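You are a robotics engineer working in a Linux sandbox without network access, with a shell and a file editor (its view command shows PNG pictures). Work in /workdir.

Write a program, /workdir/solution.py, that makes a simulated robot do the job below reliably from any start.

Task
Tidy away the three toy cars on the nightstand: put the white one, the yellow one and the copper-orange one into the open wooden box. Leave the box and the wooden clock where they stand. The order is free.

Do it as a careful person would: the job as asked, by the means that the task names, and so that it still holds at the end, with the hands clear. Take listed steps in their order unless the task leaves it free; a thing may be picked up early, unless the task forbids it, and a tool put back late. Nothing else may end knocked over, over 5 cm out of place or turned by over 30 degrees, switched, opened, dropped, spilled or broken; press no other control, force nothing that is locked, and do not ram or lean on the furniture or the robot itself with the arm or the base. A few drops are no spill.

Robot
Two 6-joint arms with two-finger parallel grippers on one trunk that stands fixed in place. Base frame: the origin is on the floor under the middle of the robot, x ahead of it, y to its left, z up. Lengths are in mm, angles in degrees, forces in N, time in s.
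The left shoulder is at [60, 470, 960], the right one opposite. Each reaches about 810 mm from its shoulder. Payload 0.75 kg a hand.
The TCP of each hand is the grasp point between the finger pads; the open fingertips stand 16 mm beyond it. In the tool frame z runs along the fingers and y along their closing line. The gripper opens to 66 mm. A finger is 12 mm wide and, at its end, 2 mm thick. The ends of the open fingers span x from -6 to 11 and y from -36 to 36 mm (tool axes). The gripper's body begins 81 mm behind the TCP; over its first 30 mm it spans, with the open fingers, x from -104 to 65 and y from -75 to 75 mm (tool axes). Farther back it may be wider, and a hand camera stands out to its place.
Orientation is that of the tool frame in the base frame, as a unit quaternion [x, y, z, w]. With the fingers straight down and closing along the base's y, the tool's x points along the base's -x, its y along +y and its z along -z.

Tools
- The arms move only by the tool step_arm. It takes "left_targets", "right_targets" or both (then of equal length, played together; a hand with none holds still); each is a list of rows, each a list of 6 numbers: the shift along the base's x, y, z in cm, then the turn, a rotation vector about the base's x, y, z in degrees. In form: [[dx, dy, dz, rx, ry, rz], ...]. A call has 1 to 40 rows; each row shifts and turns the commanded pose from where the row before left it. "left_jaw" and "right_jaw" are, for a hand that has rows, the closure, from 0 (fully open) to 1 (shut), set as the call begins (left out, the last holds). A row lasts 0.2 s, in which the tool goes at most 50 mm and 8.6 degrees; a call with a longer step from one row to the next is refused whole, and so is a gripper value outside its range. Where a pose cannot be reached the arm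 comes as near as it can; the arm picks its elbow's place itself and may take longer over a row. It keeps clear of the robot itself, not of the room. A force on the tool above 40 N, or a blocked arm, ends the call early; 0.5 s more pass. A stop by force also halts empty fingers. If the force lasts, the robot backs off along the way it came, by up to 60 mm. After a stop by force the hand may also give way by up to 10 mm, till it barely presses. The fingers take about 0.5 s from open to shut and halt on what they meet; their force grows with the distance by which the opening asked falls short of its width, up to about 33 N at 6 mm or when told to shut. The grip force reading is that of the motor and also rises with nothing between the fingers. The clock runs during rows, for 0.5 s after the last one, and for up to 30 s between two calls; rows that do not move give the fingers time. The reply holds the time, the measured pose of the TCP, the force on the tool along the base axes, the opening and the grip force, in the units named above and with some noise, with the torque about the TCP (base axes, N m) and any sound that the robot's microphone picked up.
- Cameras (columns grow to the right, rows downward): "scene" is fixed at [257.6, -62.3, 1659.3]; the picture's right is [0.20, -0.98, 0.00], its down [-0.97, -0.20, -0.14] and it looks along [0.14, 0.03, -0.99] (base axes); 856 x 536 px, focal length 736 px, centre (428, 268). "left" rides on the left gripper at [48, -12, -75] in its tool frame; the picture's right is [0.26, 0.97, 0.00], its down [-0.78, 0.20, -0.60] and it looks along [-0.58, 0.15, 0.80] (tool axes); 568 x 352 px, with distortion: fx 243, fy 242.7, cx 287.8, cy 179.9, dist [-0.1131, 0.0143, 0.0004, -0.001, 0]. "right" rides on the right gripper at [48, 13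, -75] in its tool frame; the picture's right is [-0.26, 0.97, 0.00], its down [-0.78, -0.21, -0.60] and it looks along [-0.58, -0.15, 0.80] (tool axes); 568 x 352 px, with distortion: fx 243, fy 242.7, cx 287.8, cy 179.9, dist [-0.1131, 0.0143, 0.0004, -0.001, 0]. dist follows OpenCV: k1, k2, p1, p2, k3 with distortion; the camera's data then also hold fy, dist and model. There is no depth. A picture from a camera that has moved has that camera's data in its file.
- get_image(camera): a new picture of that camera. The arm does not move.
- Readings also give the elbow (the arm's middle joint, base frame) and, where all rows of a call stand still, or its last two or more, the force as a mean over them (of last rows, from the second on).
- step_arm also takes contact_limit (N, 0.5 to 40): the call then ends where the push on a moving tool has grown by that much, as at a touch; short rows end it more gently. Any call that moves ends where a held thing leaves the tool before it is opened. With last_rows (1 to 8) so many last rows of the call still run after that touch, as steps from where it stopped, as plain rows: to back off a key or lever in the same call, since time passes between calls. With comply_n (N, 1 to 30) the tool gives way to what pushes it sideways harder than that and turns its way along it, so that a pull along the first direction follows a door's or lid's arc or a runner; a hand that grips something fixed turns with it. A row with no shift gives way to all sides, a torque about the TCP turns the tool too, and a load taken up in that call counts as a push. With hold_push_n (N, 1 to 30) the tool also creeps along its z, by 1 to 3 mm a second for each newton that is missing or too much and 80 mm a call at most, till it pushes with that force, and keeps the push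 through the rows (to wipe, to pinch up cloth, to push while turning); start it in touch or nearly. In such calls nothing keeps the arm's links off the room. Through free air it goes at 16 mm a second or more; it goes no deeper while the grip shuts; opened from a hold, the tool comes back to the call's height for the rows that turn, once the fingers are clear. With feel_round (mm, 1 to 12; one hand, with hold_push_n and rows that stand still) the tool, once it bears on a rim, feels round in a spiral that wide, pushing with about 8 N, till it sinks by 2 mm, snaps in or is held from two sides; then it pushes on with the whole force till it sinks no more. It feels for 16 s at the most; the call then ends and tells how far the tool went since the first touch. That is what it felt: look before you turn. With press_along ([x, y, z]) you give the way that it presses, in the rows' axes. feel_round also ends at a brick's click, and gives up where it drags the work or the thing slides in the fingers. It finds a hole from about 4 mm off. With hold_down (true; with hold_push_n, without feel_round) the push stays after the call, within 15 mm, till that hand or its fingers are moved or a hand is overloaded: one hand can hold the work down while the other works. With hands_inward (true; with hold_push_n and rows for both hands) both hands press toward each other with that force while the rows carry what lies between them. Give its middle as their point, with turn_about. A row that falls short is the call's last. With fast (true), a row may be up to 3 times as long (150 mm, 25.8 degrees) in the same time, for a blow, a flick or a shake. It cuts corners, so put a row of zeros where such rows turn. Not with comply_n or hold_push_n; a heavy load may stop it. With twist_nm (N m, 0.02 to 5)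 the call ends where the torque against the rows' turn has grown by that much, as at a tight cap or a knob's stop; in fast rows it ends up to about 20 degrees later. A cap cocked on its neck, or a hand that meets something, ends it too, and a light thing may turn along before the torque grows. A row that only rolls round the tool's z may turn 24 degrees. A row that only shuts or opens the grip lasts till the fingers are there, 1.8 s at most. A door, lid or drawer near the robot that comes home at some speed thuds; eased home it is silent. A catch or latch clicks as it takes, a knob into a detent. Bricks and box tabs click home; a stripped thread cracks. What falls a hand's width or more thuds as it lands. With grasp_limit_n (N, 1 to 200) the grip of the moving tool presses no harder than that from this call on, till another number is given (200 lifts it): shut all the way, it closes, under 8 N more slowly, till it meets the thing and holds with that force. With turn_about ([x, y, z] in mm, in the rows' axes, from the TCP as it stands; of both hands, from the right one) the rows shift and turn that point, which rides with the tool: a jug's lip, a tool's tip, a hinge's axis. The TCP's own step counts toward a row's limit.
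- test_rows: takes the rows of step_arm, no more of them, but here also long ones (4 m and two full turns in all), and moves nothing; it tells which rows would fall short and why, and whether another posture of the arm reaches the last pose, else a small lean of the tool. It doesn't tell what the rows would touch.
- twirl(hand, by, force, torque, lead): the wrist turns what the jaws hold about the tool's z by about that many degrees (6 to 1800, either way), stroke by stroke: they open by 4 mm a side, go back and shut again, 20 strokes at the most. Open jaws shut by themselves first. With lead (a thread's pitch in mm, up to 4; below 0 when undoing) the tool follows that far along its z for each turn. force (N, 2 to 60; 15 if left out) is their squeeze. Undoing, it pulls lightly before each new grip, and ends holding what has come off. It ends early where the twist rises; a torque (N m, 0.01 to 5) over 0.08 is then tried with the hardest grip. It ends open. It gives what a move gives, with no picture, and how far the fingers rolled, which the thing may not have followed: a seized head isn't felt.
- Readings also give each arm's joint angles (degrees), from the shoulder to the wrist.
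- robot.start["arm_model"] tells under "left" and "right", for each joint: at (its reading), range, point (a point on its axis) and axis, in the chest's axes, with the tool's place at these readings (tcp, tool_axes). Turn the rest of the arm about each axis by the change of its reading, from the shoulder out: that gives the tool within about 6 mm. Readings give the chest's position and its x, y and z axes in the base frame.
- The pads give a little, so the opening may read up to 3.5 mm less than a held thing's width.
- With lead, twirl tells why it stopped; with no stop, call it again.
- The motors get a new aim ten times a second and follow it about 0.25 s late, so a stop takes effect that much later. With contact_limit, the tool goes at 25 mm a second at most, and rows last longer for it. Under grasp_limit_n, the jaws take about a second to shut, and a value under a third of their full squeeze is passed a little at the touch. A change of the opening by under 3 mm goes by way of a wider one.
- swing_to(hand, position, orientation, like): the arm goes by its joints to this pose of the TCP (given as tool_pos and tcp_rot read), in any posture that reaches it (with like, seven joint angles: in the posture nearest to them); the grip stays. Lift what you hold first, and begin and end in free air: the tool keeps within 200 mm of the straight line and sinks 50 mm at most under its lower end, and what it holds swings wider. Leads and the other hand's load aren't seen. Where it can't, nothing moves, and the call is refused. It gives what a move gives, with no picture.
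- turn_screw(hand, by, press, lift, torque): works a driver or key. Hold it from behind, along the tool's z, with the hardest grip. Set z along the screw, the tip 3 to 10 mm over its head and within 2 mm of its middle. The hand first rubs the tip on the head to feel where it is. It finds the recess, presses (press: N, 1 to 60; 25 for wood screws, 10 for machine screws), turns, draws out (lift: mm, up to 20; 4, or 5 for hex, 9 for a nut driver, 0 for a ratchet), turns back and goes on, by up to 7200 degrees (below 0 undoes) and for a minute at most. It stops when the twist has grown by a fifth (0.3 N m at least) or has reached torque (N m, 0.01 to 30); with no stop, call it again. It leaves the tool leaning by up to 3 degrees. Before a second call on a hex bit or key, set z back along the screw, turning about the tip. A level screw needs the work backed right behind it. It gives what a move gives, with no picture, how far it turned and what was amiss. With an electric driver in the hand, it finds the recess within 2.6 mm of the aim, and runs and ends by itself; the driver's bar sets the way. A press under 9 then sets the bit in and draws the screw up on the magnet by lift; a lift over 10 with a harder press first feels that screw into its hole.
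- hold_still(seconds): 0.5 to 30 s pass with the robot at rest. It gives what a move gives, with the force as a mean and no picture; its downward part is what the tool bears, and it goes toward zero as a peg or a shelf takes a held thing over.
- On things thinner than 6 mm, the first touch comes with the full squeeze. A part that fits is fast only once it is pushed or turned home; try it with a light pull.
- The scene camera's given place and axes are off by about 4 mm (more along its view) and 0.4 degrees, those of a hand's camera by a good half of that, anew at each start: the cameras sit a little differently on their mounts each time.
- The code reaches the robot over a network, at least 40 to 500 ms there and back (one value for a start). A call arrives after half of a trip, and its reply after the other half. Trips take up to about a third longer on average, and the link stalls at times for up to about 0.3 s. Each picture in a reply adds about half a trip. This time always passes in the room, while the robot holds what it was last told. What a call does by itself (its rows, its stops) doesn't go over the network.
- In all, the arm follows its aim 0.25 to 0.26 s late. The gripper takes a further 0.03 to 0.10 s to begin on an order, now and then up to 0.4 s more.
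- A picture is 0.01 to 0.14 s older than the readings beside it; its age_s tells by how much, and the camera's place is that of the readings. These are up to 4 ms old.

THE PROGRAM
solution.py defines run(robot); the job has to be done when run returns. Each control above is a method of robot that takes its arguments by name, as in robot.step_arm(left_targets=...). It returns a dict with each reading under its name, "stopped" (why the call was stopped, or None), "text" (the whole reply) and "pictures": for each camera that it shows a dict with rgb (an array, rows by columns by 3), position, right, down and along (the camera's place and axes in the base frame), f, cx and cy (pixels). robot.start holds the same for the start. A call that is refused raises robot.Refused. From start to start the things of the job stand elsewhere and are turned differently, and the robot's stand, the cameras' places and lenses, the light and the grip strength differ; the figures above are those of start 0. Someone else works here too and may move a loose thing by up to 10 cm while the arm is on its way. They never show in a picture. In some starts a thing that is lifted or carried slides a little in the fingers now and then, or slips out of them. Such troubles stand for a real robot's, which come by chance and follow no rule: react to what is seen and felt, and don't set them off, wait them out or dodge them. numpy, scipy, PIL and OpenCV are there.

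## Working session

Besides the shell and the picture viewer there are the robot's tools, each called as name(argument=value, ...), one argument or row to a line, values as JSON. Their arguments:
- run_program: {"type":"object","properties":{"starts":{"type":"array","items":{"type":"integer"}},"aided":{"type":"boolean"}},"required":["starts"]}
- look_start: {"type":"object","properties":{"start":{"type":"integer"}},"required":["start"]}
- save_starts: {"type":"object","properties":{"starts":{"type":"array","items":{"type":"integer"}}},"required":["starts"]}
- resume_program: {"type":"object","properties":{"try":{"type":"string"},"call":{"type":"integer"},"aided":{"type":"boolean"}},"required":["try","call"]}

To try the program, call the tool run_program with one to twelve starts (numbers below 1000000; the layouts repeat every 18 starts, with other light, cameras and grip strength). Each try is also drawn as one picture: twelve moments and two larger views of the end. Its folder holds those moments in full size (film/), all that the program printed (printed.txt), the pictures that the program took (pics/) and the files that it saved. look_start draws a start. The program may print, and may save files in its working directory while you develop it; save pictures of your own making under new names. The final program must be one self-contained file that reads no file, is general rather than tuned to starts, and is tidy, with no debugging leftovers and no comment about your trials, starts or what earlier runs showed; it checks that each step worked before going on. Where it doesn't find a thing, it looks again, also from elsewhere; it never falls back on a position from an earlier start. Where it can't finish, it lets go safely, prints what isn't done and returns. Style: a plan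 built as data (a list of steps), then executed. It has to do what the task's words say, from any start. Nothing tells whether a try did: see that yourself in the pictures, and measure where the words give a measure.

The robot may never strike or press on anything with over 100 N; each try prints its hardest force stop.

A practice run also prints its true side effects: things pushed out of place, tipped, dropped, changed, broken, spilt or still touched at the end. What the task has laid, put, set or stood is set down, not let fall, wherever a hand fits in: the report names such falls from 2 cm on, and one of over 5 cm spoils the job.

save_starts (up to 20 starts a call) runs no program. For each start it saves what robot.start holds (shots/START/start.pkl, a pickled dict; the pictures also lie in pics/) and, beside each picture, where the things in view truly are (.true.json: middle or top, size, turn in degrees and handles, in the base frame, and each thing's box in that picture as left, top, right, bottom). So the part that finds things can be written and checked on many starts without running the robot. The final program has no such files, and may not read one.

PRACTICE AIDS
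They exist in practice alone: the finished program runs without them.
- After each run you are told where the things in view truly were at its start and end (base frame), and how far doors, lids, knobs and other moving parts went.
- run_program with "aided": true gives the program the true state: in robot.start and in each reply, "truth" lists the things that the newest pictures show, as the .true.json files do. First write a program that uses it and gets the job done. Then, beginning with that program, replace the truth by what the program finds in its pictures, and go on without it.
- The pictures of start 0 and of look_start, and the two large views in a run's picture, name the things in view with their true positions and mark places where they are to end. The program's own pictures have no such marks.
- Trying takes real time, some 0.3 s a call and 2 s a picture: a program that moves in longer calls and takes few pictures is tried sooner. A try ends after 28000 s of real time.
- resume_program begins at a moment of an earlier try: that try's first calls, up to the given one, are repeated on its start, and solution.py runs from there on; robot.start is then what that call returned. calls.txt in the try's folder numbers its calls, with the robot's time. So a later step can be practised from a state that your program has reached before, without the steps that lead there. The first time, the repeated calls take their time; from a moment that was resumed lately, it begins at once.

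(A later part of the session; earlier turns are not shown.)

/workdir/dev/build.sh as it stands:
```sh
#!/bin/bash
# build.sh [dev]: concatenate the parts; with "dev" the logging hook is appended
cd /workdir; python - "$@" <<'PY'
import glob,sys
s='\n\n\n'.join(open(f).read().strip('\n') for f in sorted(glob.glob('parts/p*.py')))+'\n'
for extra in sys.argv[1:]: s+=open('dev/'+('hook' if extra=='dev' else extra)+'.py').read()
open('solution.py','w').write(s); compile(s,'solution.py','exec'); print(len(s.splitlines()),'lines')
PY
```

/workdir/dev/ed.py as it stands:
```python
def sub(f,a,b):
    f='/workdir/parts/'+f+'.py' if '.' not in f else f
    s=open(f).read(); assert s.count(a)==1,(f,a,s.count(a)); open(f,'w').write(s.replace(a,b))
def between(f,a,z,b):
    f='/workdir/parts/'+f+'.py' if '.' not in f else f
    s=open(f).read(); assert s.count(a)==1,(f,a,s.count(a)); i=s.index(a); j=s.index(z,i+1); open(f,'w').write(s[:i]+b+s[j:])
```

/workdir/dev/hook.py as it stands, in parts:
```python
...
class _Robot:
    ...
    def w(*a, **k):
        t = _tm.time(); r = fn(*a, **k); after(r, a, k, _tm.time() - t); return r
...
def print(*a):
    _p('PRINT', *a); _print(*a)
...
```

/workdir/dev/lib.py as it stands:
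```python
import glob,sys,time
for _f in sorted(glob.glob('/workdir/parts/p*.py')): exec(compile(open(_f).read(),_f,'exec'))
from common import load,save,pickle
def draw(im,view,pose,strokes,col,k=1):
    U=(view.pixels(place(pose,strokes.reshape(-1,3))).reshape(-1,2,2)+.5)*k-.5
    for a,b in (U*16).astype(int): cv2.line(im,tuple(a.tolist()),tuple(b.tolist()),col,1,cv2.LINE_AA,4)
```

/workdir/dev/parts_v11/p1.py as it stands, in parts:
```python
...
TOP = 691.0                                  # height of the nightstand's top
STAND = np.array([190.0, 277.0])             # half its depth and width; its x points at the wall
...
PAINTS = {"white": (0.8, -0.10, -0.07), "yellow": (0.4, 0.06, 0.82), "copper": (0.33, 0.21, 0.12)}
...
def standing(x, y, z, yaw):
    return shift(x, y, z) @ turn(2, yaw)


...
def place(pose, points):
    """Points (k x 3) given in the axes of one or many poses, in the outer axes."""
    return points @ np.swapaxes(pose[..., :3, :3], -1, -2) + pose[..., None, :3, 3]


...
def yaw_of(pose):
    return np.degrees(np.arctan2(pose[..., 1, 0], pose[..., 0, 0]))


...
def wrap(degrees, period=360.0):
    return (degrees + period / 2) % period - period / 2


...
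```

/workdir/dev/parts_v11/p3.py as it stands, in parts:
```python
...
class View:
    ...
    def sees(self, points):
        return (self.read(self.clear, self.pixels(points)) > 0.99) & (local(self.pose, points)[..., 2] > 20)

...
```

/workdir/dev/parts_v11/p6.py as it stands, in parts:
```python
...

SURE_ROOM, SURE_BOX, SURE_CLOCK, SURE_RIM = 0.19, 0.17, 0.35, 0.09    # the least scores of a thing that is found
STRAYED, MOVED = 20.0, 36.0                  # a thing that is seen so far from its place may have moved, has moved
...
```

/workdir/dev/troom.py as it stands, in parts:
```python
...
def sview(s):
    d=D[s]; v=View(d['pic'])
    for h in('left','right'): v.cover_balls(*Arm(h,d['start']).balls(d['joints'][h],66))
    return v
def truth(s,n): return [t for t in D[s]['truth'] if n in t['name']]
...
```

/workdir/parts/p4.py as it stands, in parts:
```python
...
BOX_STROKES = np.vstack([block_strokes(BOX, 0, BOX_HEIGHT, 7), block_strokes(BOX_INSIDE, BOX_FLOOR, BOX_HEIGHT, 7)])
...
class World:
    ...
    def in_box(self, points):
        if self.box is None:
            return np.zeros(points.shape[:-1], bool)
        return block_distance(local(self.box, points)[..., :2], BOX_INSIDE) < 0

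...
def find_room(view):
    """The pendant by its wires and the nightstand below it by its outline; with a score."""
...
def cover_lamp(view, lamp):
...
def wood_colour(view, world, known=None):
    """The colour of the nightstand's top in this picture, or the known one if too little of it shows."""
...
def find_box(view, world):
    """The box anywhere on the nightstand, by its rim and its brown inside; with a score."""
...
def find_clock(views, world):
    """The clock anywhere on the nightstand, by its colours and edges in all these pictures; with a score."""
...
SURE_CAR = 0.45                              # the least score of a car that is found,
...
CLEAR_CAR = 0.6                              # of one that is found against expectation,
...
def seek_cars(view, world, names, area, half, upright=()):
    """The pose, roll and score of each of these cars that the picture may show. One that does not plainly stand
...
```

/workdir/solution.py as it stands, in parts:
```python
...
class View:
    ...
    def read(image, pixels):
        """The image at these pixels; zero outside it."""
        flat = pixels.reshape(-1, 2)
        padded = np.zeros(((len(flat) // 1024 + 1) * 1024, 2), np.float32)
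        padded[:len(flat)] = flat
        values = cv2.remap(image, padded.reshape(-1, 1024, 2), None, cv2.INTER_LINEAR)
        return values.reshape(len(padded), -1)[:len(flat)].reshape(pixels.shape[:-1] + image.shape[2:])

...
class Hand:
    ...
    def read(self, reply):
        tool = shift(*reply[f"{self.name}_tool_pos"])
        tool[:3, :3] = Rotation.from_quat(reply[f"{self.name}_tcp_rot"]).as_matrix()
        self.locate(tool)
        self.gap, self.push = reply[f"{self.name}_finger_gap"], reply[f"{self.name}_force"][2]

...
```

```bash
cd /workdir/dev; export OMP_NUM_THREADS=1 OPENBLAS_NUM_THREADS=1
python - <<'E'
from ed import *
sub('p6','SURE_RIM = 0.19, 0.17','SURE_RIM = 0.17, 0.17')
E
cat > tlook.py <<'E'
from troom import *
def one(s):
    v=sview(s); w,sc=find_room(v); cover_lamp(v,w.lamp); v.wood=wood_colour(v,w)
    e=lambda P,t,per,add=0:f"{np.hypot(*(P[:2,3]-t['centre'][:2])):3.0f}/{wrap(yaw_of(P)-t['yaw']-add,per):3.0f}"
    d=lambda P,t:np.hypot(*(P[:2,3]-t['centre'][:2]))
    b,sc=find_box(v,w); B=truth(s,'box')[0]; flag=''
    vis=v.sees(place(standing(*B['centre'][:2],TOP,B['yaw']),BOX_STROKES.mean(1))).mean()
    out=f"{s} box {sc:.2f} {e(b,B,180)} v{vis:.1f}"
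    if sc<0.23 or d(b,B)>22: flag+='B'
    if sc>SURE_BOX: w.box=b
    k,sc=find_clock([v],w); K=truth(s,'clock'); out+=f" clock {sc:.2f} "+(e(k,K[0],180,90) if K else '   -   ')
    if sc>SURE_CLOCK:
        w.clock=k
        if not K or d(k,K[0])>32: flag+='K'
    F=seek_cars(v,w,list(PAINTS),w.stand,STAND)
    for n in PAINTS:
        if n in F:
            c,roll,sc=F[n]; C=min(truth(s,'toy'),key=lambda t:d(c,t)); out+=f" {n[0]} {sc:.2f} {e(c,C,180)} r{roll}"
            if sc>SURE_CAR and (d(c,C)>22 or roll) and (sc>CLEAR_CAR or not w.in_box(c[:3,3])): flag+='C'
        else: out+=f" {n[0]} --"
    return out+' '+('!'+flag if flag else '')
if __name__=='__main__':
    from multiprocessing import Pool
    cv2.setNumThreads(1)
    for o in Pool(2).imap(one,[int(a) for a in sys.argv[1:]] or [s for s in sorted(D) if s>10400]+[403]): print(o,flush=True)
E
time python tlook.py > tlook.txt; wc -l tlook.txt; grep '!' tlook.txt
```

```text
60 tlook.txt
10900 box 0.30  10/  0 v0.7 clock 0.97    -    w 0.61  10/  1 r180 y 0.77  12/ -0 r0 c 0.65  12/  1 r0 !KC
10906 box 0.23   1/  1 v0.5 clock 0.68    -    w 0.71   2/ -0 r0 y 0.58   3/  0 r0 c 0.47   1/  1 r0 !BK
10907 box 0.22  11/  1 v0.5 clock 0.91    -    w 0.51  13/ -8 r0 y 0.62  14/  0 r0 c 0.44  11/ -1 r0 !BK
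10909 box 0.44   3/ -0 v0.9 clock 0.69    -    w 0.74   4/  1 r0 y 0.68   4/ -1 r0 c 0.60   5/  0 r0 !K
10918 box 0.28   8/  1 v0.6 clock 0.17    -    w 0.73   9/  1 r0 y 0.59  10/  0 r180 c 0.54   8/  1 r0 !C
10927 box 0.40   7/ -0 v0.9 clock 0.42    -    w 0.77   8/  0 r0 y 0.61   7/ -1 r0 c 0.54   8/ -0 r0 !K
10931 box 0.38   8/  1 v0.8 clock 0.46    -    w 0.77   8/  1 r0 y 0.47  12/  1 r0 c 0.58   7/  0 r0 !K
10933 box 0.29   6/ -0 v0.5 clock 0.53    -    w 0.65   7/ -1 r0 y 0.66   5/ -0 r0 c 0.61   7/  1 r0 !K
10936 box 0.28   5/ -0 v0.5 clock 0.91    -    w 0.79   7/ -0 r0 y 0.78   5/  1 r0 c 0.65   6/ -0 r0 !K
10942 box 0.32   7/  0 v0.7 clock 0.76    -    w 0.67   9/ -0 r0 y 0.65   7/  3 r0 c -- !K
10943 box 0.22  12/  1 v0.5 clock 0.58  12/  0 w 0.57  12/  1 r0 y 0.57  12/ -0 r0 c 0.48  13/  1 r0 !B
10945 box 0.38   6/  0 v0.8 clock 0.78    -    w 0.81   7/  0 r0 y 0.72   8/ -1 r0 c 0.62   8/  2 r0 !K
10946 box 0.48  15/ -0 v1.0 clock 0.72    -    w 0.68  17/  1 r0 y 0.62  13/ -0 r0 c 0.40  15/  3 r0 !K
10952 box 0.25   5/  0 v0.4 clock 0.66    -    w 0.42 170/ 23 r180 y 0.58   7/  2 r0 c -- !K
10953 box 0.27   3/  0 v0.7 clock 0.62    -    w 0.43   5/  2 r0 y 0.76   4/  1 r0 c -- !K
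10959 box 0.47  13/ -0 v1.0 clock 0.60  18/ -0 w 0.66  13/  0 r180 y 0.66  14/  1 r0 c 0.65  13/ -0 r0 !C
10995 box 0.27  13/ -0 v0.5 clock 0.80    -    w 0.64  13/ -0 r0 y 0.58  12/ -1 r0 c 0.45  13/  2 r0 !K
real	6m27.596s
user	12m28.074s
sys	0m4.224s
```

```bash
cd /workdir/dev; cat tr.sh; grep -E "MOVE|PRINT|peek|\] look|end$" ../runs/032_start409/trace.txt | cut -c1-170
```

```text
#!/bin/bash
grep -v "   off\|   gap\|\] [a-z_]*$\| clock \| route . ok.*peak 0\.[0-2]\|cal drift" /workdir/runs/$1/trace.txt | sed 's/ *[0-9]*r\]/]/' | cut -c1-${2:-150}
[  6   14s   29r] look
[  7   14s   90r] peek
[ 13   46s  135r] peek
[ 19   61s  202r] MOVE yellow right cost 0.79 skew 0 roll 0 tilt -5->-5 grip (497,-428,707|76) rest (458,-310,701|-100) TOW 50.0/0.0
[ 55  128s  251r] look
[ 56  128s  304r] peek
[ 64  160s  360r] MOVE yellow right cost 0.56 skew 0 roll 0 tilt -25->-26 grip (457,-305,708|80) rest (433,-59,709|-178) BOX
[110  256s  459r] look
[111  256s  505r] peek
[119  295s  592r] MOVE white left cost 1.29 skew -0 roll 0 tilt 5->5 grip (340,44,707|123) rest (331,39,701|-60) TOW 50.0/0.0
[152  352s  641r] look
[153  352s  670r] peek
[161  385s  732r] MOVE white left cost 1.38 skew 0 roll 0 tilt 5->5 grip (332,39,707|118) rest (331,39,701|-60) TOW 50.0/0.0
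[195  441s  778r] look
[196  441s  794r] peek
[203  470s  826r] MOVE white right cost 1.39 skew 0 roll 0 tilt 0->0 grip (333,39,707|119) rest (483,-310,701|-120) relay
[243  540s  865r] look
[244  540s  873r] peek
[252  568s  893r] MOVE white right cost 0.72 skew 0 roll 0 tilt 30->34 grip (489,-313,708|-116) rest (499,-63,709|18) BOX
[291  648s  933r] look
[292  648s  941r] peek
[300  681s  961r] MOVE copper left cost 1.26 skew -5 roll 0 tilt -25->-25 grip (438,43,708|-55) rest (331,39,701|100) TOW 50.0/0.0
[339  742s  989r] look
[340  742s  999r] MOVE copper left cost 1.23 skew -0 roll 0 tilt -10->-10 grip (329,40,708|-80) rest (331,39,701|100) TOW 50.0/0.0
[372  796s 1023r] look
[373  796s 1034r] MOVE copper right cost 1.07 skew 0 roll 0 tilt 0->0 grip (334,33,707|97) rest (483,-310,701|-120) relay
[414  874s 1073r] look
[415  874s 1081r] peek
[423  906s 1102r] MOVE copper right cost 0.49 skew 0 roll 0 tilt 35->37 grip (487,-308,708|-119) rest (519,-111,709|-36) BOX
[463  985s 1147r] look
[464  985s 1150r] MOVE None
[464  985s 1150r] PRINT All three cars are set down in the box.
[464  985s 1150r] end
```

```bash
cd /workdir/parts; cat p5.py
```

```text
# ---------------------------------------------------------------- keeping clear

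LAMP_OUTLINE = np.array([(0, 1005), (97, 1005), (158, 1148), (37, 1450)], float)        # radius, z
WALL = (shift(STAND[0] + 510), np.array([500.0, 3000.0, 3000.0]))                       # in the nightstand's axes
BEDPOST = (shift(130, -STAND[1] - 185), np.array([70.0, 80.0, 3000.0]))
CAR_BALLS = combinations((-23, -8, 8, 23), [0], [0], [CAR[1]])
MM_PER_DEGREE = np.array([8.0, 8.0, 6.0, 2.5, 3.5, 1.2])
RISKY_ROUTE, RISKY_LANDING = 0.8, 2.4        # the greatest risks that are taken
CALM_ROUTE = 0.25                            # a route with less risk needs no second thought
REACH, BOUNCE = 710.0, 24.0                  # how far from a shoulder a car can be taken, and how far one bounces


def lamp_distance(points):
    radius, height = length(points[..., :2]), points[..., 2]
    squared, inside = np.inf, True
    for (r, z), (dr, dz) in zip(LAMP_OUTLINE.tolist(), np.diff(LAMP_OUTLINE, axis=0).tolist()):
        along = np.clip(((radius - r) * dr + (height - z) * dz) / (dr * dr + dz * dz), 0, 1)
        squared = np.minimum(squared, (radius - r - along * dr) ** 2 + (height - z - along * dz) ** 2)
        inside = inside & ((radius - r) * dz < (height - z) * dr)
    return np.where(inside, -1, 1) * np.sqrt(squared)


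def box_distance(points):
    """Signed distance from the walls of the box."""
    beside = block_distance(points, BOX - BOX_WALL / 2)
    return block_distance(np.stack([beside, points[..., 2]], -1), (BOX_WALL / 2, BOX_HEIGHT))


def detour(postures, others):
    """About how many mm the arm sweeps between postures."""
    return length((postures - others) * MM_PER_DEGREE)


def spline_matrix(samples):
    """Turns ten knots into so many samples of a smooth curve from the first knot to the last."""
    return BSpline(np.clip(np.arange(-3, 11), 0, 7), np.eye(10), 3)(np.linspace(0, 7, samples))


class Space:
    """The room as one arm has to mind it. A risk is near 0 in free air and about 1 at a touch.

    Each obstacle is a pose, a signed distance in its axes, and the mm over which its risk fades.
    """

    def __init__(self, world, arm, other_arm_balls, without, failures):
        self.world, self.arm, self.failures = world, arm, failures
        back_strip = world.stand @ shift(STAND[0] - 70), (70, STAND[1], 2 * CLOCK[2])
        blocks = [(shift(*arm.drift) @ DESK[0], DESK[1], 8)]
        blocks += [(*(back_strip if world.clock is None else (world.clock, CLOCK)), 9)]
        blocks += [(world.stand @ pose, half, 10) for pose, half in (WALL, BEDPOST)]
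        blocks += [(pose, CAR, 3) for name, pose in world.cars.items() if name not in without]
        self.obstacles = [(world.lamp, lamp_distance, 11)] + [(world.box, box_distance, 5)] * (world.box is not None)
        self.obstacles += [(pose, partial(block_distance, half=half), fade) for pose, half, fade in blocks]
        balls = [*zip(*other_arm_balls), *[(arm.shoulder + height * UP, 78) for height in (-70, 15)]]
        self.obstacles += [(shift(*middle), lambda points, radius=radius: length(points) - radius, 10)
                           for middle, radius in balls]

    def ball_risk(self, middles, radii, airborne, caution=1.0):
        """The risk of sets of balls; the airborne ones among them have to clear the ground as well."""
        def square(distance, fade):
            return np.exp(np.clip(2 * (radii - distance) / (fade * caution), -30, 60)).sum(-1)

        squares = square(np.where(airborne, middles[..., 2] - self.world.ground(middles), np.inf), 6)
        centres = middles.mean(-2)
        extent = (length(middles - centres[..., None, :]) + radii).max(-1)
        for pose, distance, fade in self.obstacles:
            near = distance(local(pose, centres)) < extent + 6 * fade * caution
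            squares[near] += square(distance(local(pose, middles[near])), fade)
        return np.sqrt(squares)

    def exposure(self, poses):
        """The chance that a car which falls at these places bounces off the nightstand or out of both arms' reach."""
        points, (x, y, _) = poses[..., :3, 3], self.arm.shoulder
        margins = [*np.moveaxis(STAND - np.abs(local(self.world.stand, points)[..., :2]), -1, 0),
                   REACH - np.hypot(points[..., 0] - x, np.abs(points[..., 1]) - abs(y))]
        return 1 - np.prod(expit(0.8 + np.array(margins) / BOUNCE), 0)

    def risk(self, joints, gap, load=None, landing=False, caution=1.0):
        """The risk of postures. Load is the pose of a held car in the tool's axes; it is best kept level
        and well over the nightstand.
        """
        forearm, tool = self.arm.links(joints)
        hand = hand_balls(gap)
        parts = [(tool, hand[:FINGER_BALLS], not landing), (tool, hand[FINGER_BALLS:], True),
                 (forearm, FOREARM_BALLS, True)]
        risk = np.exp(np.minimum(-1.8 - joint_room(joints), 30))
        if load is not None:
            parts.append((tool @ load, CAR_BALLS, not landing))
            risk += 0.25 * (self.exposure(tool) + (tool @ load)[..., 2, 0] ** 2)
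        return risk + np.sqrt(sum(self.ball_risk(place(pose, balls[:, :3]), balls[:, 3], airborne, caution) ** 2
                                  for pose, balls, airborne in parts))

    def rate(self, stages, gap, loads=None):
        """The greatest risk along each of many short moves near the ground, given as poses for each stage.

        A move counts as riskier if its first stage is near a posture that has failed.
        """
        joints = self.arm.joints(np.array(stages)).reshape(len(stages), -1, 6)
        risks = np.where(joint_room(joints).min(0) > 0, 0.0, np.inf)
        for stage in joints:
            left = np.flatnonzero(np.isfinite(risks))
            for some in np.array_split(left, 1 + len(left) // 1000):
                load = loads[some] if np.ndim(loads) == 3 else loads
                risks[some] = np.maximum(risks[some], self.risk(stage[some], gap, load, landing=True))
            risks[risks > RISKY_LANDING] = np.inf
        for failure in self.failures:
            risks += 0.25 * np.exp(-(detour(joints[0], failure) / 60) ** 2)
        return risks.reshape(stages[0].shape[:-2])

    def raised(self, tools, height, lean):
        """The tool higher up, and leaning so that the wrist comes down toward the shoulder."""
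        x, y, z = np.moveaxis(tools[..., :3, 3], -1, 0)
        bearing = np.degrees(np.arctan2(y - self.arm.shoulder[1], x - self.arm.shoulder[0]))
        return standing(x, y, z + height, bearing) @ turn(1, -lean) @ turn(2, -bearing) @ shift(-x, -y, -z) @ tools

    def seeds(self, start, goal):
        """Rough ways between two postures as ten knots each: straight, or by raised and drawn-in postures."""
        def via(joints, height, lean):
            found = self.arm.joints(self.raised(self.arm.tool(joints), height, lean))
            return np.clip(joints + wrap(found - joints), JOINT_LOW, JOINT_HIGH)

        ways = [(0, 0), (50, 10), (90, 10), (90, 30), (-90, 20)]
        seeds = [np.linspace(start, goal, 10)]
        for first, second, drawn_in in product(ways, ways, (0, 1)):
            ends = via(start, *first), via(goal, *second)
            middle = np.mean(ends, 0) + drawn_in * np.array([0, -20, 25, 0, 0, 0])
            corners = np.column_stack([start, ends[0], middle, ends[1], goal])
            seeds.append(np.column_stack([np.interp(range(10), (0, 2, 4.5, 7, 9), joint) for joint in corners]))
        return np.array(seeds)

    def route(self, start, goal, gap, load=None, landing=False):
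        """The clearest smooth path of postures, and its greatest risk beyond what its ends bring with them."""
        def toll(joints):
            return np.log1p(self.risk(joints, gap, load, landing, caution=1.4))

        def cost(free, span):
            knots = np.vstack([start * MM_PER_DEGREE, free.reshape(-1, 6), goal * MM_PER_DEGREE])
            tolls = toll((spline @ knots + probes) / MM_PER_DEGREE)
            steps, stiffness = np.diff(knots, axis=0), 0.03 * (len(knots) - 1) / span
            slope = span * spline.T @ ((tolls[1:] - tolls[0]).T / 0.05) / len(spline)
            slope = slope[1:-1] - 2 * stiffness * np.diff(steps, axis=0)
            return span * tolls[0].mean() + stiffness * (steps ** 2).sum(), slope.ravel()

        spline, probes, seeds = spline_matrix(40), 0.05 * np.eye(7, 6, -1)[:, None], self.seeds(start, goal)
        spans, found = detour(seeds[:, 1:], seeds[:, :-1]).sum(1) + 20, []
        for index in np.argsort(spans * (toll(spline @ seeds).mean(1) + 0.03))[[0, 2, 6, 14]]:
            fit = minimize(cost, (seeds[index, 1:-1] * MM_PER_DEGREE).ravel(), (spans[index],), "L-BFGS-B", jac=True,
                           options={"maxfun": 70})
            path = spline_matrix(160) @ np.vstack([start, fit.x.reshape(-1, 6) / MM_PER_DEGREE, goal])
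            risks = self.risk(path, gap, load, landing)
            given = np.max([risks[end] * np.clip(1.5 - detour(path, path[end]) / 50, 0, 1) for end in (0, -1)], 0)
            found.append((path, np.sqrt(max(risks ** 2 - given ** 2).clip(0))))
            if found[-1][1] < CALM_ROUTE:
                break
        return min(found, key=lambda entry: entry[1])


# ---------------------------------------------------------------- choosing where to take and leave a car

GRIP_POINT = 8.0                             # where on the fingers a car is held, as z of the tool
PICK_GAP, REST_GAP, RELEASE_GAP = 50.0, 33.0, 39.0
LIFT = 20.0                                  # the hand rises so far after taking or leaving a car
TOW_HEIGHT, LONGEST_TOW = 8.0, 220.0
STANDOFF = 60.0                              # the hand looks at a car from this far back
HOVER = 85.0                                 # and at the box from this far above the set-down
TILTS = np.arange(-50.0, 51.0, 5.0)
BEST_TILT = -10.0                            # the hand's camera looks down the more steeply, the lower the tilt
RELAY_COST, TOO_COSTLY = 0.15, 5.0
DETOUR_COST = 0.0003                         # for each mm that a held car is moved
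LIFTING_COST = 6.0                           # for lifting a car where a fall would be sure to lose it


@dataclass
class Hold:
    """A way to take a car: the gap of the fingers, how far the car's middle lies ahead of them, how high above
    the ground their tips come down, and what this way costs.
    """
    gap: float
    overhang: float = 0.0
    height: float = 0.0
    cost: float = 0.0


FIRM = Hold(PICK_GAP)                        # by the doors, the only hold by which a car is lifted
PINCHES = [Hold(gap, overhang, cost=0.2) for gap, overhang in ((62, 0), (58, -16), (58, 16), (48, -25), (48, 25))]
ROOF = Hold(0.0, height=2 * CAR[2], cost=0.4)        # shut fingers on the roof roll a car along


def gripping(points, yaw, tilt, roll, gap):
    """Poses of the tool whose fingers straddle these points of the ground, the lowest tip touching it."""
    lean = turn(2, yaw) @ turn(0, roll) @ turn(1, -tilt) @ FINGERS_DOWN @ shift(0, 0, -GRIP_POINT)
    lowest = place(lean, combinations((-6, 6), (-gap / 2, gap / 2), [FINGER_TIP]))[..., 2].min(-1)
    return shift(points[..., 0], points[..., 1], points[..., 2] - lowest) @ lean


def load_at(tilt):
    """The pose, in the tool's axes, of a car that was gripped at this tilt."""
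    return inverse(gripping(np.zeros(3), 0.0, tilt, 0.0, 0.0)) @ shift(0, 0, CAR[2])


def tilt_and_offset(load):
    """The tilt at which a held car is level, and how it is slid and turned from where load_at has it."""
    tilt = np.degrees(np.arctan(-load[2, 0] / load[0, 0]))
    offset = inverse(load_at(tilt)) @ load
    return tilt, standing(offset[0, 3], 0, 0, wrap(yaw_of(offset), 180))


def footing(cars):
    """The points of the ground under cars at these poses."""
    return cars[..., :3, 3] - CAR[2] * UP


def pitch_cost(degrees):
    """The cost of setting a car down with one end so much lower than the other."""
    return 0.03 * (degrees / 10) ** 2 + 0.01 * (degrees / 10) ** 4


def approach_cost(space, tools, tilt, gap=PICK_GAP):
    stages = [tools @ shift(0, 0, -back) for back in (0, STANDOFF / 2, STANDOFF)] + [shift(0, 0, LIFT) @ tools]
    return space.rate(stages, gap) + 0.06 * ((tilt - BEST_TILT) / 45) ** 2


def awkwardness(hold, tilt, skew, roll):
    """The cost of fingers that are askew to a car or lean to its side.

    A pinch needs no more than room beside the car, and fingertips that shut below its hood and short of its end.
    """
    if hold is FIRM:
        return 0.1 * (skew / 15) ** 2 + 0.6 * (skew / 30) ** 4 + 0.2 * (roll / 10) ** 2 + 0.3 * (roll / 15) ** 4
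    if hold is ROOF:
        return 0.1 * (roll / 20) ** 2 + 0.1 * (tilt / 50) ** 2
    tilt, skew, roll = (np.radians(np.abs(angle)) for angle in (tilt, skew, roll))
    beside = hold.gap / 2 * np.cos(skew) * np.cos(roll) - CAR[1] - (7 + 6 * np.tan(tilt)) * np.sin(skew)
    below = (12 if hold.overhang else 15) - (hold.gap / 2 + CAR[1]) * np.sin(roll)
    short = CAR[0] - abs(hold.overhang) - CAR[1] * np.tan(skew) - 30 * np.sin(roll)
    return 2.4 * (np.exp(-beside / 2.5) + np.exp(-below / 2) + np.exp(-short / 3))


def grips(space, car, hold):
    """Poses of the tool that take this car, the tilt of each, and their costs."""
    tilts, flip, skew, roll = combinations(TILTS, (0, 180), np.arange(-85, 86, 5), np.arange(-20, 21, 5)).T
    awkward = awkwardness(hold, tilts, skew, roll)
    tilts, flip, skew, roll, awkward = (values[awkward < 2] for values in (tilts, flip, skew, roll, awkward))
    points = footing(car @ turn(2, flip) @ shift(-hold.overhang, 0, hold.height))
    tools = gripping(points, yaw_of(car) + flip + skew, tilts, roll, hold.gap)
    return tools, tilts, approach_cost(space, tools, tilts, hold.gap) + awkward + hold.cost


def unlike(postures, costs, count):
    """The indices of the cheapest postures, no two of which are near each other."""
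    costs, chosen = costs.copy(), []
    while len(chosen) < count and costs.min() < TOO_COSTLY:
        chosen.append(costs.argmin())
        costs[detour(postures, postures[chosen[-1]]) < 120] = np.inf
    return chosen


@dataclass
class Rests:
    """Ways to set a car down: where it will stand, the tool there and above it, its tilt, and the cost."""
    spots: np.ndarray
    tools: np.ndarray
    hovers: np.ndarray
    tilts: np.ndarray
    costs: np.ndarray

    def __getitem__(self, which):
        return Rests(*(values[which] for values in vars(self).values()))

    def costs_after(self, tilt):
        """The costs for a car that was gripped at this tilt, or at each of several."""
        return self.costs + pitch_cost(self.tilts - np.asarray(tilt)[..., None])


def rests_in_box(space, offset):
    """Ways to set a car down in the box: a random search that keeps the best one of each kind."""
    def rated(rows):
        x, y, yaw, tilt, roll, lean = rows.T
        spots = space.world.box @ standing(x, y, BOX_FLOOR + CAR[2], yaw)
        tools = gripping(footing(spots @ inverse(offset)), yaw_of(spots) - yaw_of(offset), tilt, roll, REST_GAP)
        stages = [space.raised(tools, HOVER * part, lean * part ** 1.5) for part in (0.05, 1, 0.35, 0.7)]
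        costs = space.rate(stages, REST_GAP, load_at(tilt) @ offset) + 1.5 * pitch_cost(roll) + 0.02 * (lean / 30) ** 2
        return Rests(spots, tools, stages[1], tilt, costs)

    low, high = np.array([-42, -85, -180, -50, -22, -10]), np.array([42, 85, 180, 50, 22, 45])
    random = np.random.default_rng(0)
    rows = random.uniform(0.8 * low, 0.8 * high, (12000, 6)) * (1, 1, 1.25, 1.25, 1, 1)
    for spread in (1.0, 0.7, 0.5, 0.3, 0.0):
        rests = rated(rows)
        order = np.argsort(rests.costs)[:np.isfinite(rests.costs).sum()]
        kept = order[np.sort(np.unique(rows[order, :4] // (20, 14, 20, 25), axis=0, return_index=True)[1])[:700]]
        varied = np.repeat(rows[kept], 5, 0) + spread * random.normal(0, (7, 9, 12, 8, 7, 10), (5 * len(kept), 6))
        varied[:, 2] = wrap(varied[:, 2])
        rows = np.vstack([rows[kept], np.clip(varied, low, high)])
    return rests[kept]


def crowding(spots, later, to_come):
    """For each spot in the box: what it adds to the cost of the cars to come, which have the later rests."""
    later = later[np.argsort(later.costs)[:400]]
    if not to_come or not len(spots) or not len(later.spots):
        return 0.0
    outline = np.vstack([combinations((-36, -18, 0, 18, 36), (-14, 14), [0]), combinations((-9, 9), (-24, 24), [0])])
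    points = place(later.spots, outline)

    def costs_beside(cars):
        gaps = np.array([block_distance(local(car, points), CAR[:2]).min(-1) for car in cars])
        return later.costs + np.where(gaps > 0, 1.5 * np.exp(-np.abs(gaps) / 3), 9.0)

    costs = costs_beside(spots)
    if to_come > 1:
        second = np.argsort(costs, axis=1)[:, :48:3]
        third = np.maximum(costs[:, None], costs_beside(later.spots)[second]).min(-1)
        costs = np.take_along_axis(costs, second, 1) + third
    return costs.min(1) - costs.min()


def box_rests(spaces, to_come, offset=np.eye(4)):
    """For each hand, ways to set a car down in the box, with the cost of the room that it takes."""
    options = {hand: rests_in_box(space, offset) for hand, space in spaces.items()}
    joined = Rests(*map(np.concatenate, zip(*(vars(rests).values() for rests in options.values()))))
    joined.costs = joined.costs + crowding(joined.spots, joined, to_come)
    owners = np.repeat(list(options), [len(rests.costs) for rests in options.values()])
    return {hand: joined[owners == hand] for hand in options}


def relays_in_box(spaces, in_box):
    """For each hand, ways to leave a car in the box, at the cost of taking it from there and setting it down."""
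    onward = {hand: approach_cost(spaces[hand], rests.tools, rests.tilts) for hand, rests in in_box.items()}
    return {hand: replace(rests, costs=rests.costs + onward[hand] + 2 * RELAY_COST) for hand, rests in in_box.items()}


def relays_on_stand(spaces, in_box):
    """For each hand, ways to set a car down on the nightstand, at the cost of boxing it from there."""
    def cost_onward(choice):
        return np.min([costs[hand] + rests.costs_after(some_tilts).min(1, initial=np.inf)[:, None, None]
                       for hand, rests in choice.items()], (0, 1, 2))

    def rests_with(onward):
        totals = {hand: costs[hand] + onward + RELAY_COST for hand in spaces}
        return {hand: Rests(spots, tools, tools @ shift(0, 0, -STANDOFF), tilts, total)[np.isfinite(total)]
                for hand, total in totals.items()}

    some_space = next(iter(spaces.values()))
    world = some_space.world
    points = world.on_stand(25, -45)
    spots = world.parked(points[~world.in_box(points)][:, None], np.arange(0, 180, 20)).reshape(-1, 4, 4)
    spots = spots[some_space.ball_risk(place(spots, CAR_BALLS[:, :3]), CAR_BALLS[:, 3], False, 2.0) < 0.15]
    lifting, some_tilts = LIFTING_COST * some_space.exposure(spots), TILTS[::2]
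    spots = np.tile(np.array([spots, spots @ turn(2, 180)]), (len(some_tilts), 1, 1, 1, 1))
    tilts = np.broadcast_to(some_tilts[:, None, None], spots.shape[:3])
    tools = gripping(footing(spots), yaw_of(spots), tilts, 0.0, PICK_GAP)
    costs = {hand: approach_cost(space, tools, tilts) for hand, space in spaces.items()}
    direct = lifting + cost_onward(in_box)
    return rests_with(np.minimum(direct, RELAY_COST + cost_onward(rests_with(direct))))


@dataclass
class Move:
    """One car taken by one hand and set down in the box or, to be taken again, on the nightstand."""
    cost: float
    car: str
    hand: str
    tilt: float
    grip: np.ndarray
    rest: Rests
    hold: Hold
    lifted: bool


def cost_of(move):
    return np.inf if move is None else move.cost


def carries(space, car, choices):
    """A few unlike moves that lift a car and carry it to one of each choice of rests."""
    arm, pose = space.arm, space.world.cars[car]
    tools, tilts, costs = grips(space, pose, FIRM)
    postures, lifting, moves = arm.joints(tools), LIFTING_COST * space.exposure(pose), []
    for rests in choices:
        onward = rests.costs_after(TILTS).min(1, initial=np.inf)[np.searchsorted(TILTS, tilts)]
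        for take in unlike(postures, costs + onward, 3):
            totals = costs[take] + lifting + rests.costs_after(tilts[take])
            leave = np.argmin(totals + DETOUR_COST * detour(arm.joints(rests.hovers), postures[take]))
            moves.append(Move(totals[leave], car, arm.name, tilts[take], tools[take], rests[leave], FIRM, True))
    return moves


def towing(tools, loads, spots, height):
    """Poses of the tool, stage by stage, that go up by this height and draw a car straight to a spot."""
    cars = tools @ loads
    way, turned = (spots - cars)[..., :3, 3] * (1, 1, 0), wrap(yaw_of(spots) - yaw_of(cars), 180)
    about_car = shift(*-cars[..., :3, 3].T) @ tools
    return [standing(*(cars[..., :3, 3] + part * way + height * UP).T, part * turned) @ about_car
            for part in np.linspace(0, 1, 10)]


def best_tow(space, car, rests, hold, tool, tilt, cost):
    """The cheapest move that begins with this grip and draws the car over the nightstand to one of these rests."""
    pose = space.world.cars[car]
    load = inverse(tool) @ pose if hold is ROOF else load_at(tilt) @ shift(hold.overhang)
    steps = inverse(tool @ load) @ rests.spots
    way, turned, spots = length(steps[:, :2, 3]), np.abs(yaw_of(steps)), rests.spots
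    costs = cost + rests.costs + (DETOUR_COST + hold.cost / 200) * (way + 2 * turned)
    if hold is ROOF:
        fitting, spots = (np.abs(steps[:, 1, 3]) < 13) & (turned < 10), pose @ shift(steps[:, 0, 3])
    else:
        fitting = (np.abs(rests.tilts - tilt) <= 5) & (turned < 80)
    some = np.flatnonzero(fitting & (way < LONGEST_TOW))
    some = some[np.argsort(costs[some])[:600]]
    stages = towing(tool, load, spots[some], 0.0 if hold is ROOF else TOW_HEIGHT)
    hovers = stages[-1] @ shift(0, 0, -STANDOFF)
    costs = costs[some] + space.rate([*stages[1:], hovers], min(hold.gap, REST_GAP), load)
    if costs.min(initial=np.inf) < TOO_COSTLY:
        rest = Rests(spots[some], stages[-1], hovers, np.full(len(some), tilt), costs)[costs.argmin()]
        return Move(rest.costs, car, space.arm.name, tilt, tool, rest, hold, False)
    return None


def tows(space, car, rests, holds, limit):
    """A few unlike moves that tow a car by one of these holds; grips that cannot stay under the limit are left out."""
    options = [(hold, tools[take], tilts[take], costs[take]) for hold in holds
               for tools, tilts, costs in [grips(space, space.world.cars[car], hold)]
               for take in unlike(space.arm.joints(tools), costs, 6 if hold is ROOF else 3)
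               if costs[take] + rests.costs.min(initial=np.inf) < limit]
    return [best_tow(space, car, rests, *option) for option in sorted(options, key=lambda option: option[-1])[:6]]
```

```bash
cd /workdir/dev; grep -E "MOVE|PRINT|SOUND|shut|end$" ../runs/032_start404/trace.txt | cut -c1-170
```

```text
[ 16   48s  144r] MOVE yellow right cost 0.48 skew 0 roll 0 tilt -15->-15 grip (476,-412,708|-34) rest (468,-335,701|180) TOW 50.0/0.0
[ 36   81s  166r]    shut 0.0 -> 26.2
[ 55  107s  278r] MOVE yellow right cost 0.24 skew 0 roll 0 tilt -10->-15 grip (463,-335,708|2) rest (391,-185,709|-59) BOX
[ 71  146s  305r]    shut 0.0 -> 26.5
[100  196s  441r] MOVE white left cost 0.57 skew 0 roll 0 tilt 5->5 grip (322,65,707|164) rest (394,-9,701|-20) TOW 50.0/0.0
[105  221s  456r] PRINT Trouble: the white car may have been moved
[110  230s  533r] MOVE white left cost 0.66 skew 0 roll 0 tilt 5->5 grip (324,65,707|-16) rest (369,16,701|180) TOW 50.0/0.0
[126  278s  584r]    shut 0.0 -> 26.3
[145  309s  641r] MOVE white right cost 0.43 skew 0 roll 0 tilt -15->-18 grip (370,8,708|0) rest (427,-152,709|-78) BOX
[165  352s  667r]    shut 0.0 -> 26.3
[167  355s  669r] PRINT Trouble: the white car slipped out of the fingers
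[175  374s  724r] MOVE white right cost 0.48 skew 0 roll 0 tilt 20->25 grip (367,13,708|-180) rest (425,-143,709|62) BOX
[181  397s  745r] PRINT Trouble: the white car is not where it should be
[187  412s  789r] MOVE white right cost 0.57 skew -5 roll 0 tilt -35->-31 grip (463,-7,708|-5) rest (482,-127,709|-70) BOX
[205  451s  809r]    shut 0.0 -> 26.6
[235  505s  863r] MOVE copper left cost 1.12 skew -15 roll 10 tilt -35->-35 grip (560,46,712|8) rest (419,-9,701|160) TOW 50.0/0.0
[255  537s  878r]    shut 0.0 -> 26.7
[276  570s  909r] MOVE copper right cost 0.50 skew 0 roll 0 tilt 25->32 grip (420,-10,708|161) rest (490,-153,709|-1) BOX
[295  606s  924r]    shut 0.0 -> 26.6
[297  609s  925r] PRINT Trouble: the copper car slipped out of the fingers
[303  622s  940r] MOVE copper right cost 0.46 skew 0 roll 0 tilt -30->-30 grip (418,-2,708|-12) rest (483,-132,709|-76) BOX
[322  661s  957r]    shut 0.0 -> 26.8
[325  666s  960r] PRINT Trouble: the copper car slipped out of the fingers
[330  678s  976r] MOVE copper right cost 0.64 skew 0 roll -5 tilt -15->-24 grip (381,-25,710|-74) rest (488,-156,709|-149) BOX
[356  725s  998r]    shut 0.0 -> 26.7
[358  729s  999r] PRINT Trouble: the copper car slipped out of the fingers
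[366  747s 1015r] MOVE copper left cost 0.61 skew 0 roll 0 tilt -10->-10 grip (384,-21,708|-72) rest (394,16,701|40) relay
[386  786s 1035r]    shut 0.0 -> 26.5
[406  812s 1060r] MOVE copper right cost 0.42 skew -0 roll 0 tilt 30->37 grip (397,12,708|-141) rest (494,-159,709|-1) BOX
[441  864s 1084r]    shut 0.0 -> 26.4
[442  865s 1084r] PRINT Trouble: the copper car slipped out of the fingers
[448  878s 1099r] MOVE copper right cost 0.55 skew 0 roll 0 tilt 40->36 grip (397,18,707|-155) rest (492,-160,709|-1) BOX
[465  916s 1119r]    shut 0.0 -> 26.1
[500  991s 1168r] MOVE None
[500  991s 1168r] PRINT All three cars are set down in the box.
[500  991s 1168r] end
```

```bash
cd /workdir/dev; ./build.sh; awk 'length>120' ../solution.py; python -m pyflakes ../solution.py 2>&1 | head; python - <<'E'
import ast,re
s=open('/workdir/solution.py').read(); t=ast.parse(s); names=set()
for n in ast.walk(t):
    if isinstance(n,(ast.FunctionDef,ast.ClassDef)): names.add(n.name)
    if isinstance(n,ast.Name) and isinstance(n.ctx,ast.Store): names.add(n.id)
    if isinstance(n,ast.Attribute) and isinstance(n.ctx,ast.Store): names.add(n.attr)
    if isinstance(n,ast.alias): names.add(n.asname or n.name)
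print([n for n in names if len(re.findall(r'\b'+n+r'\b',s))<2])
E
rm -rf parts_v12; cp -r ../parts parts_v12; ./build.sh dev
```

```text
1943 lines
python3.13: No module named pyflakes
['__getitem__', 'run']
2046 lines
```

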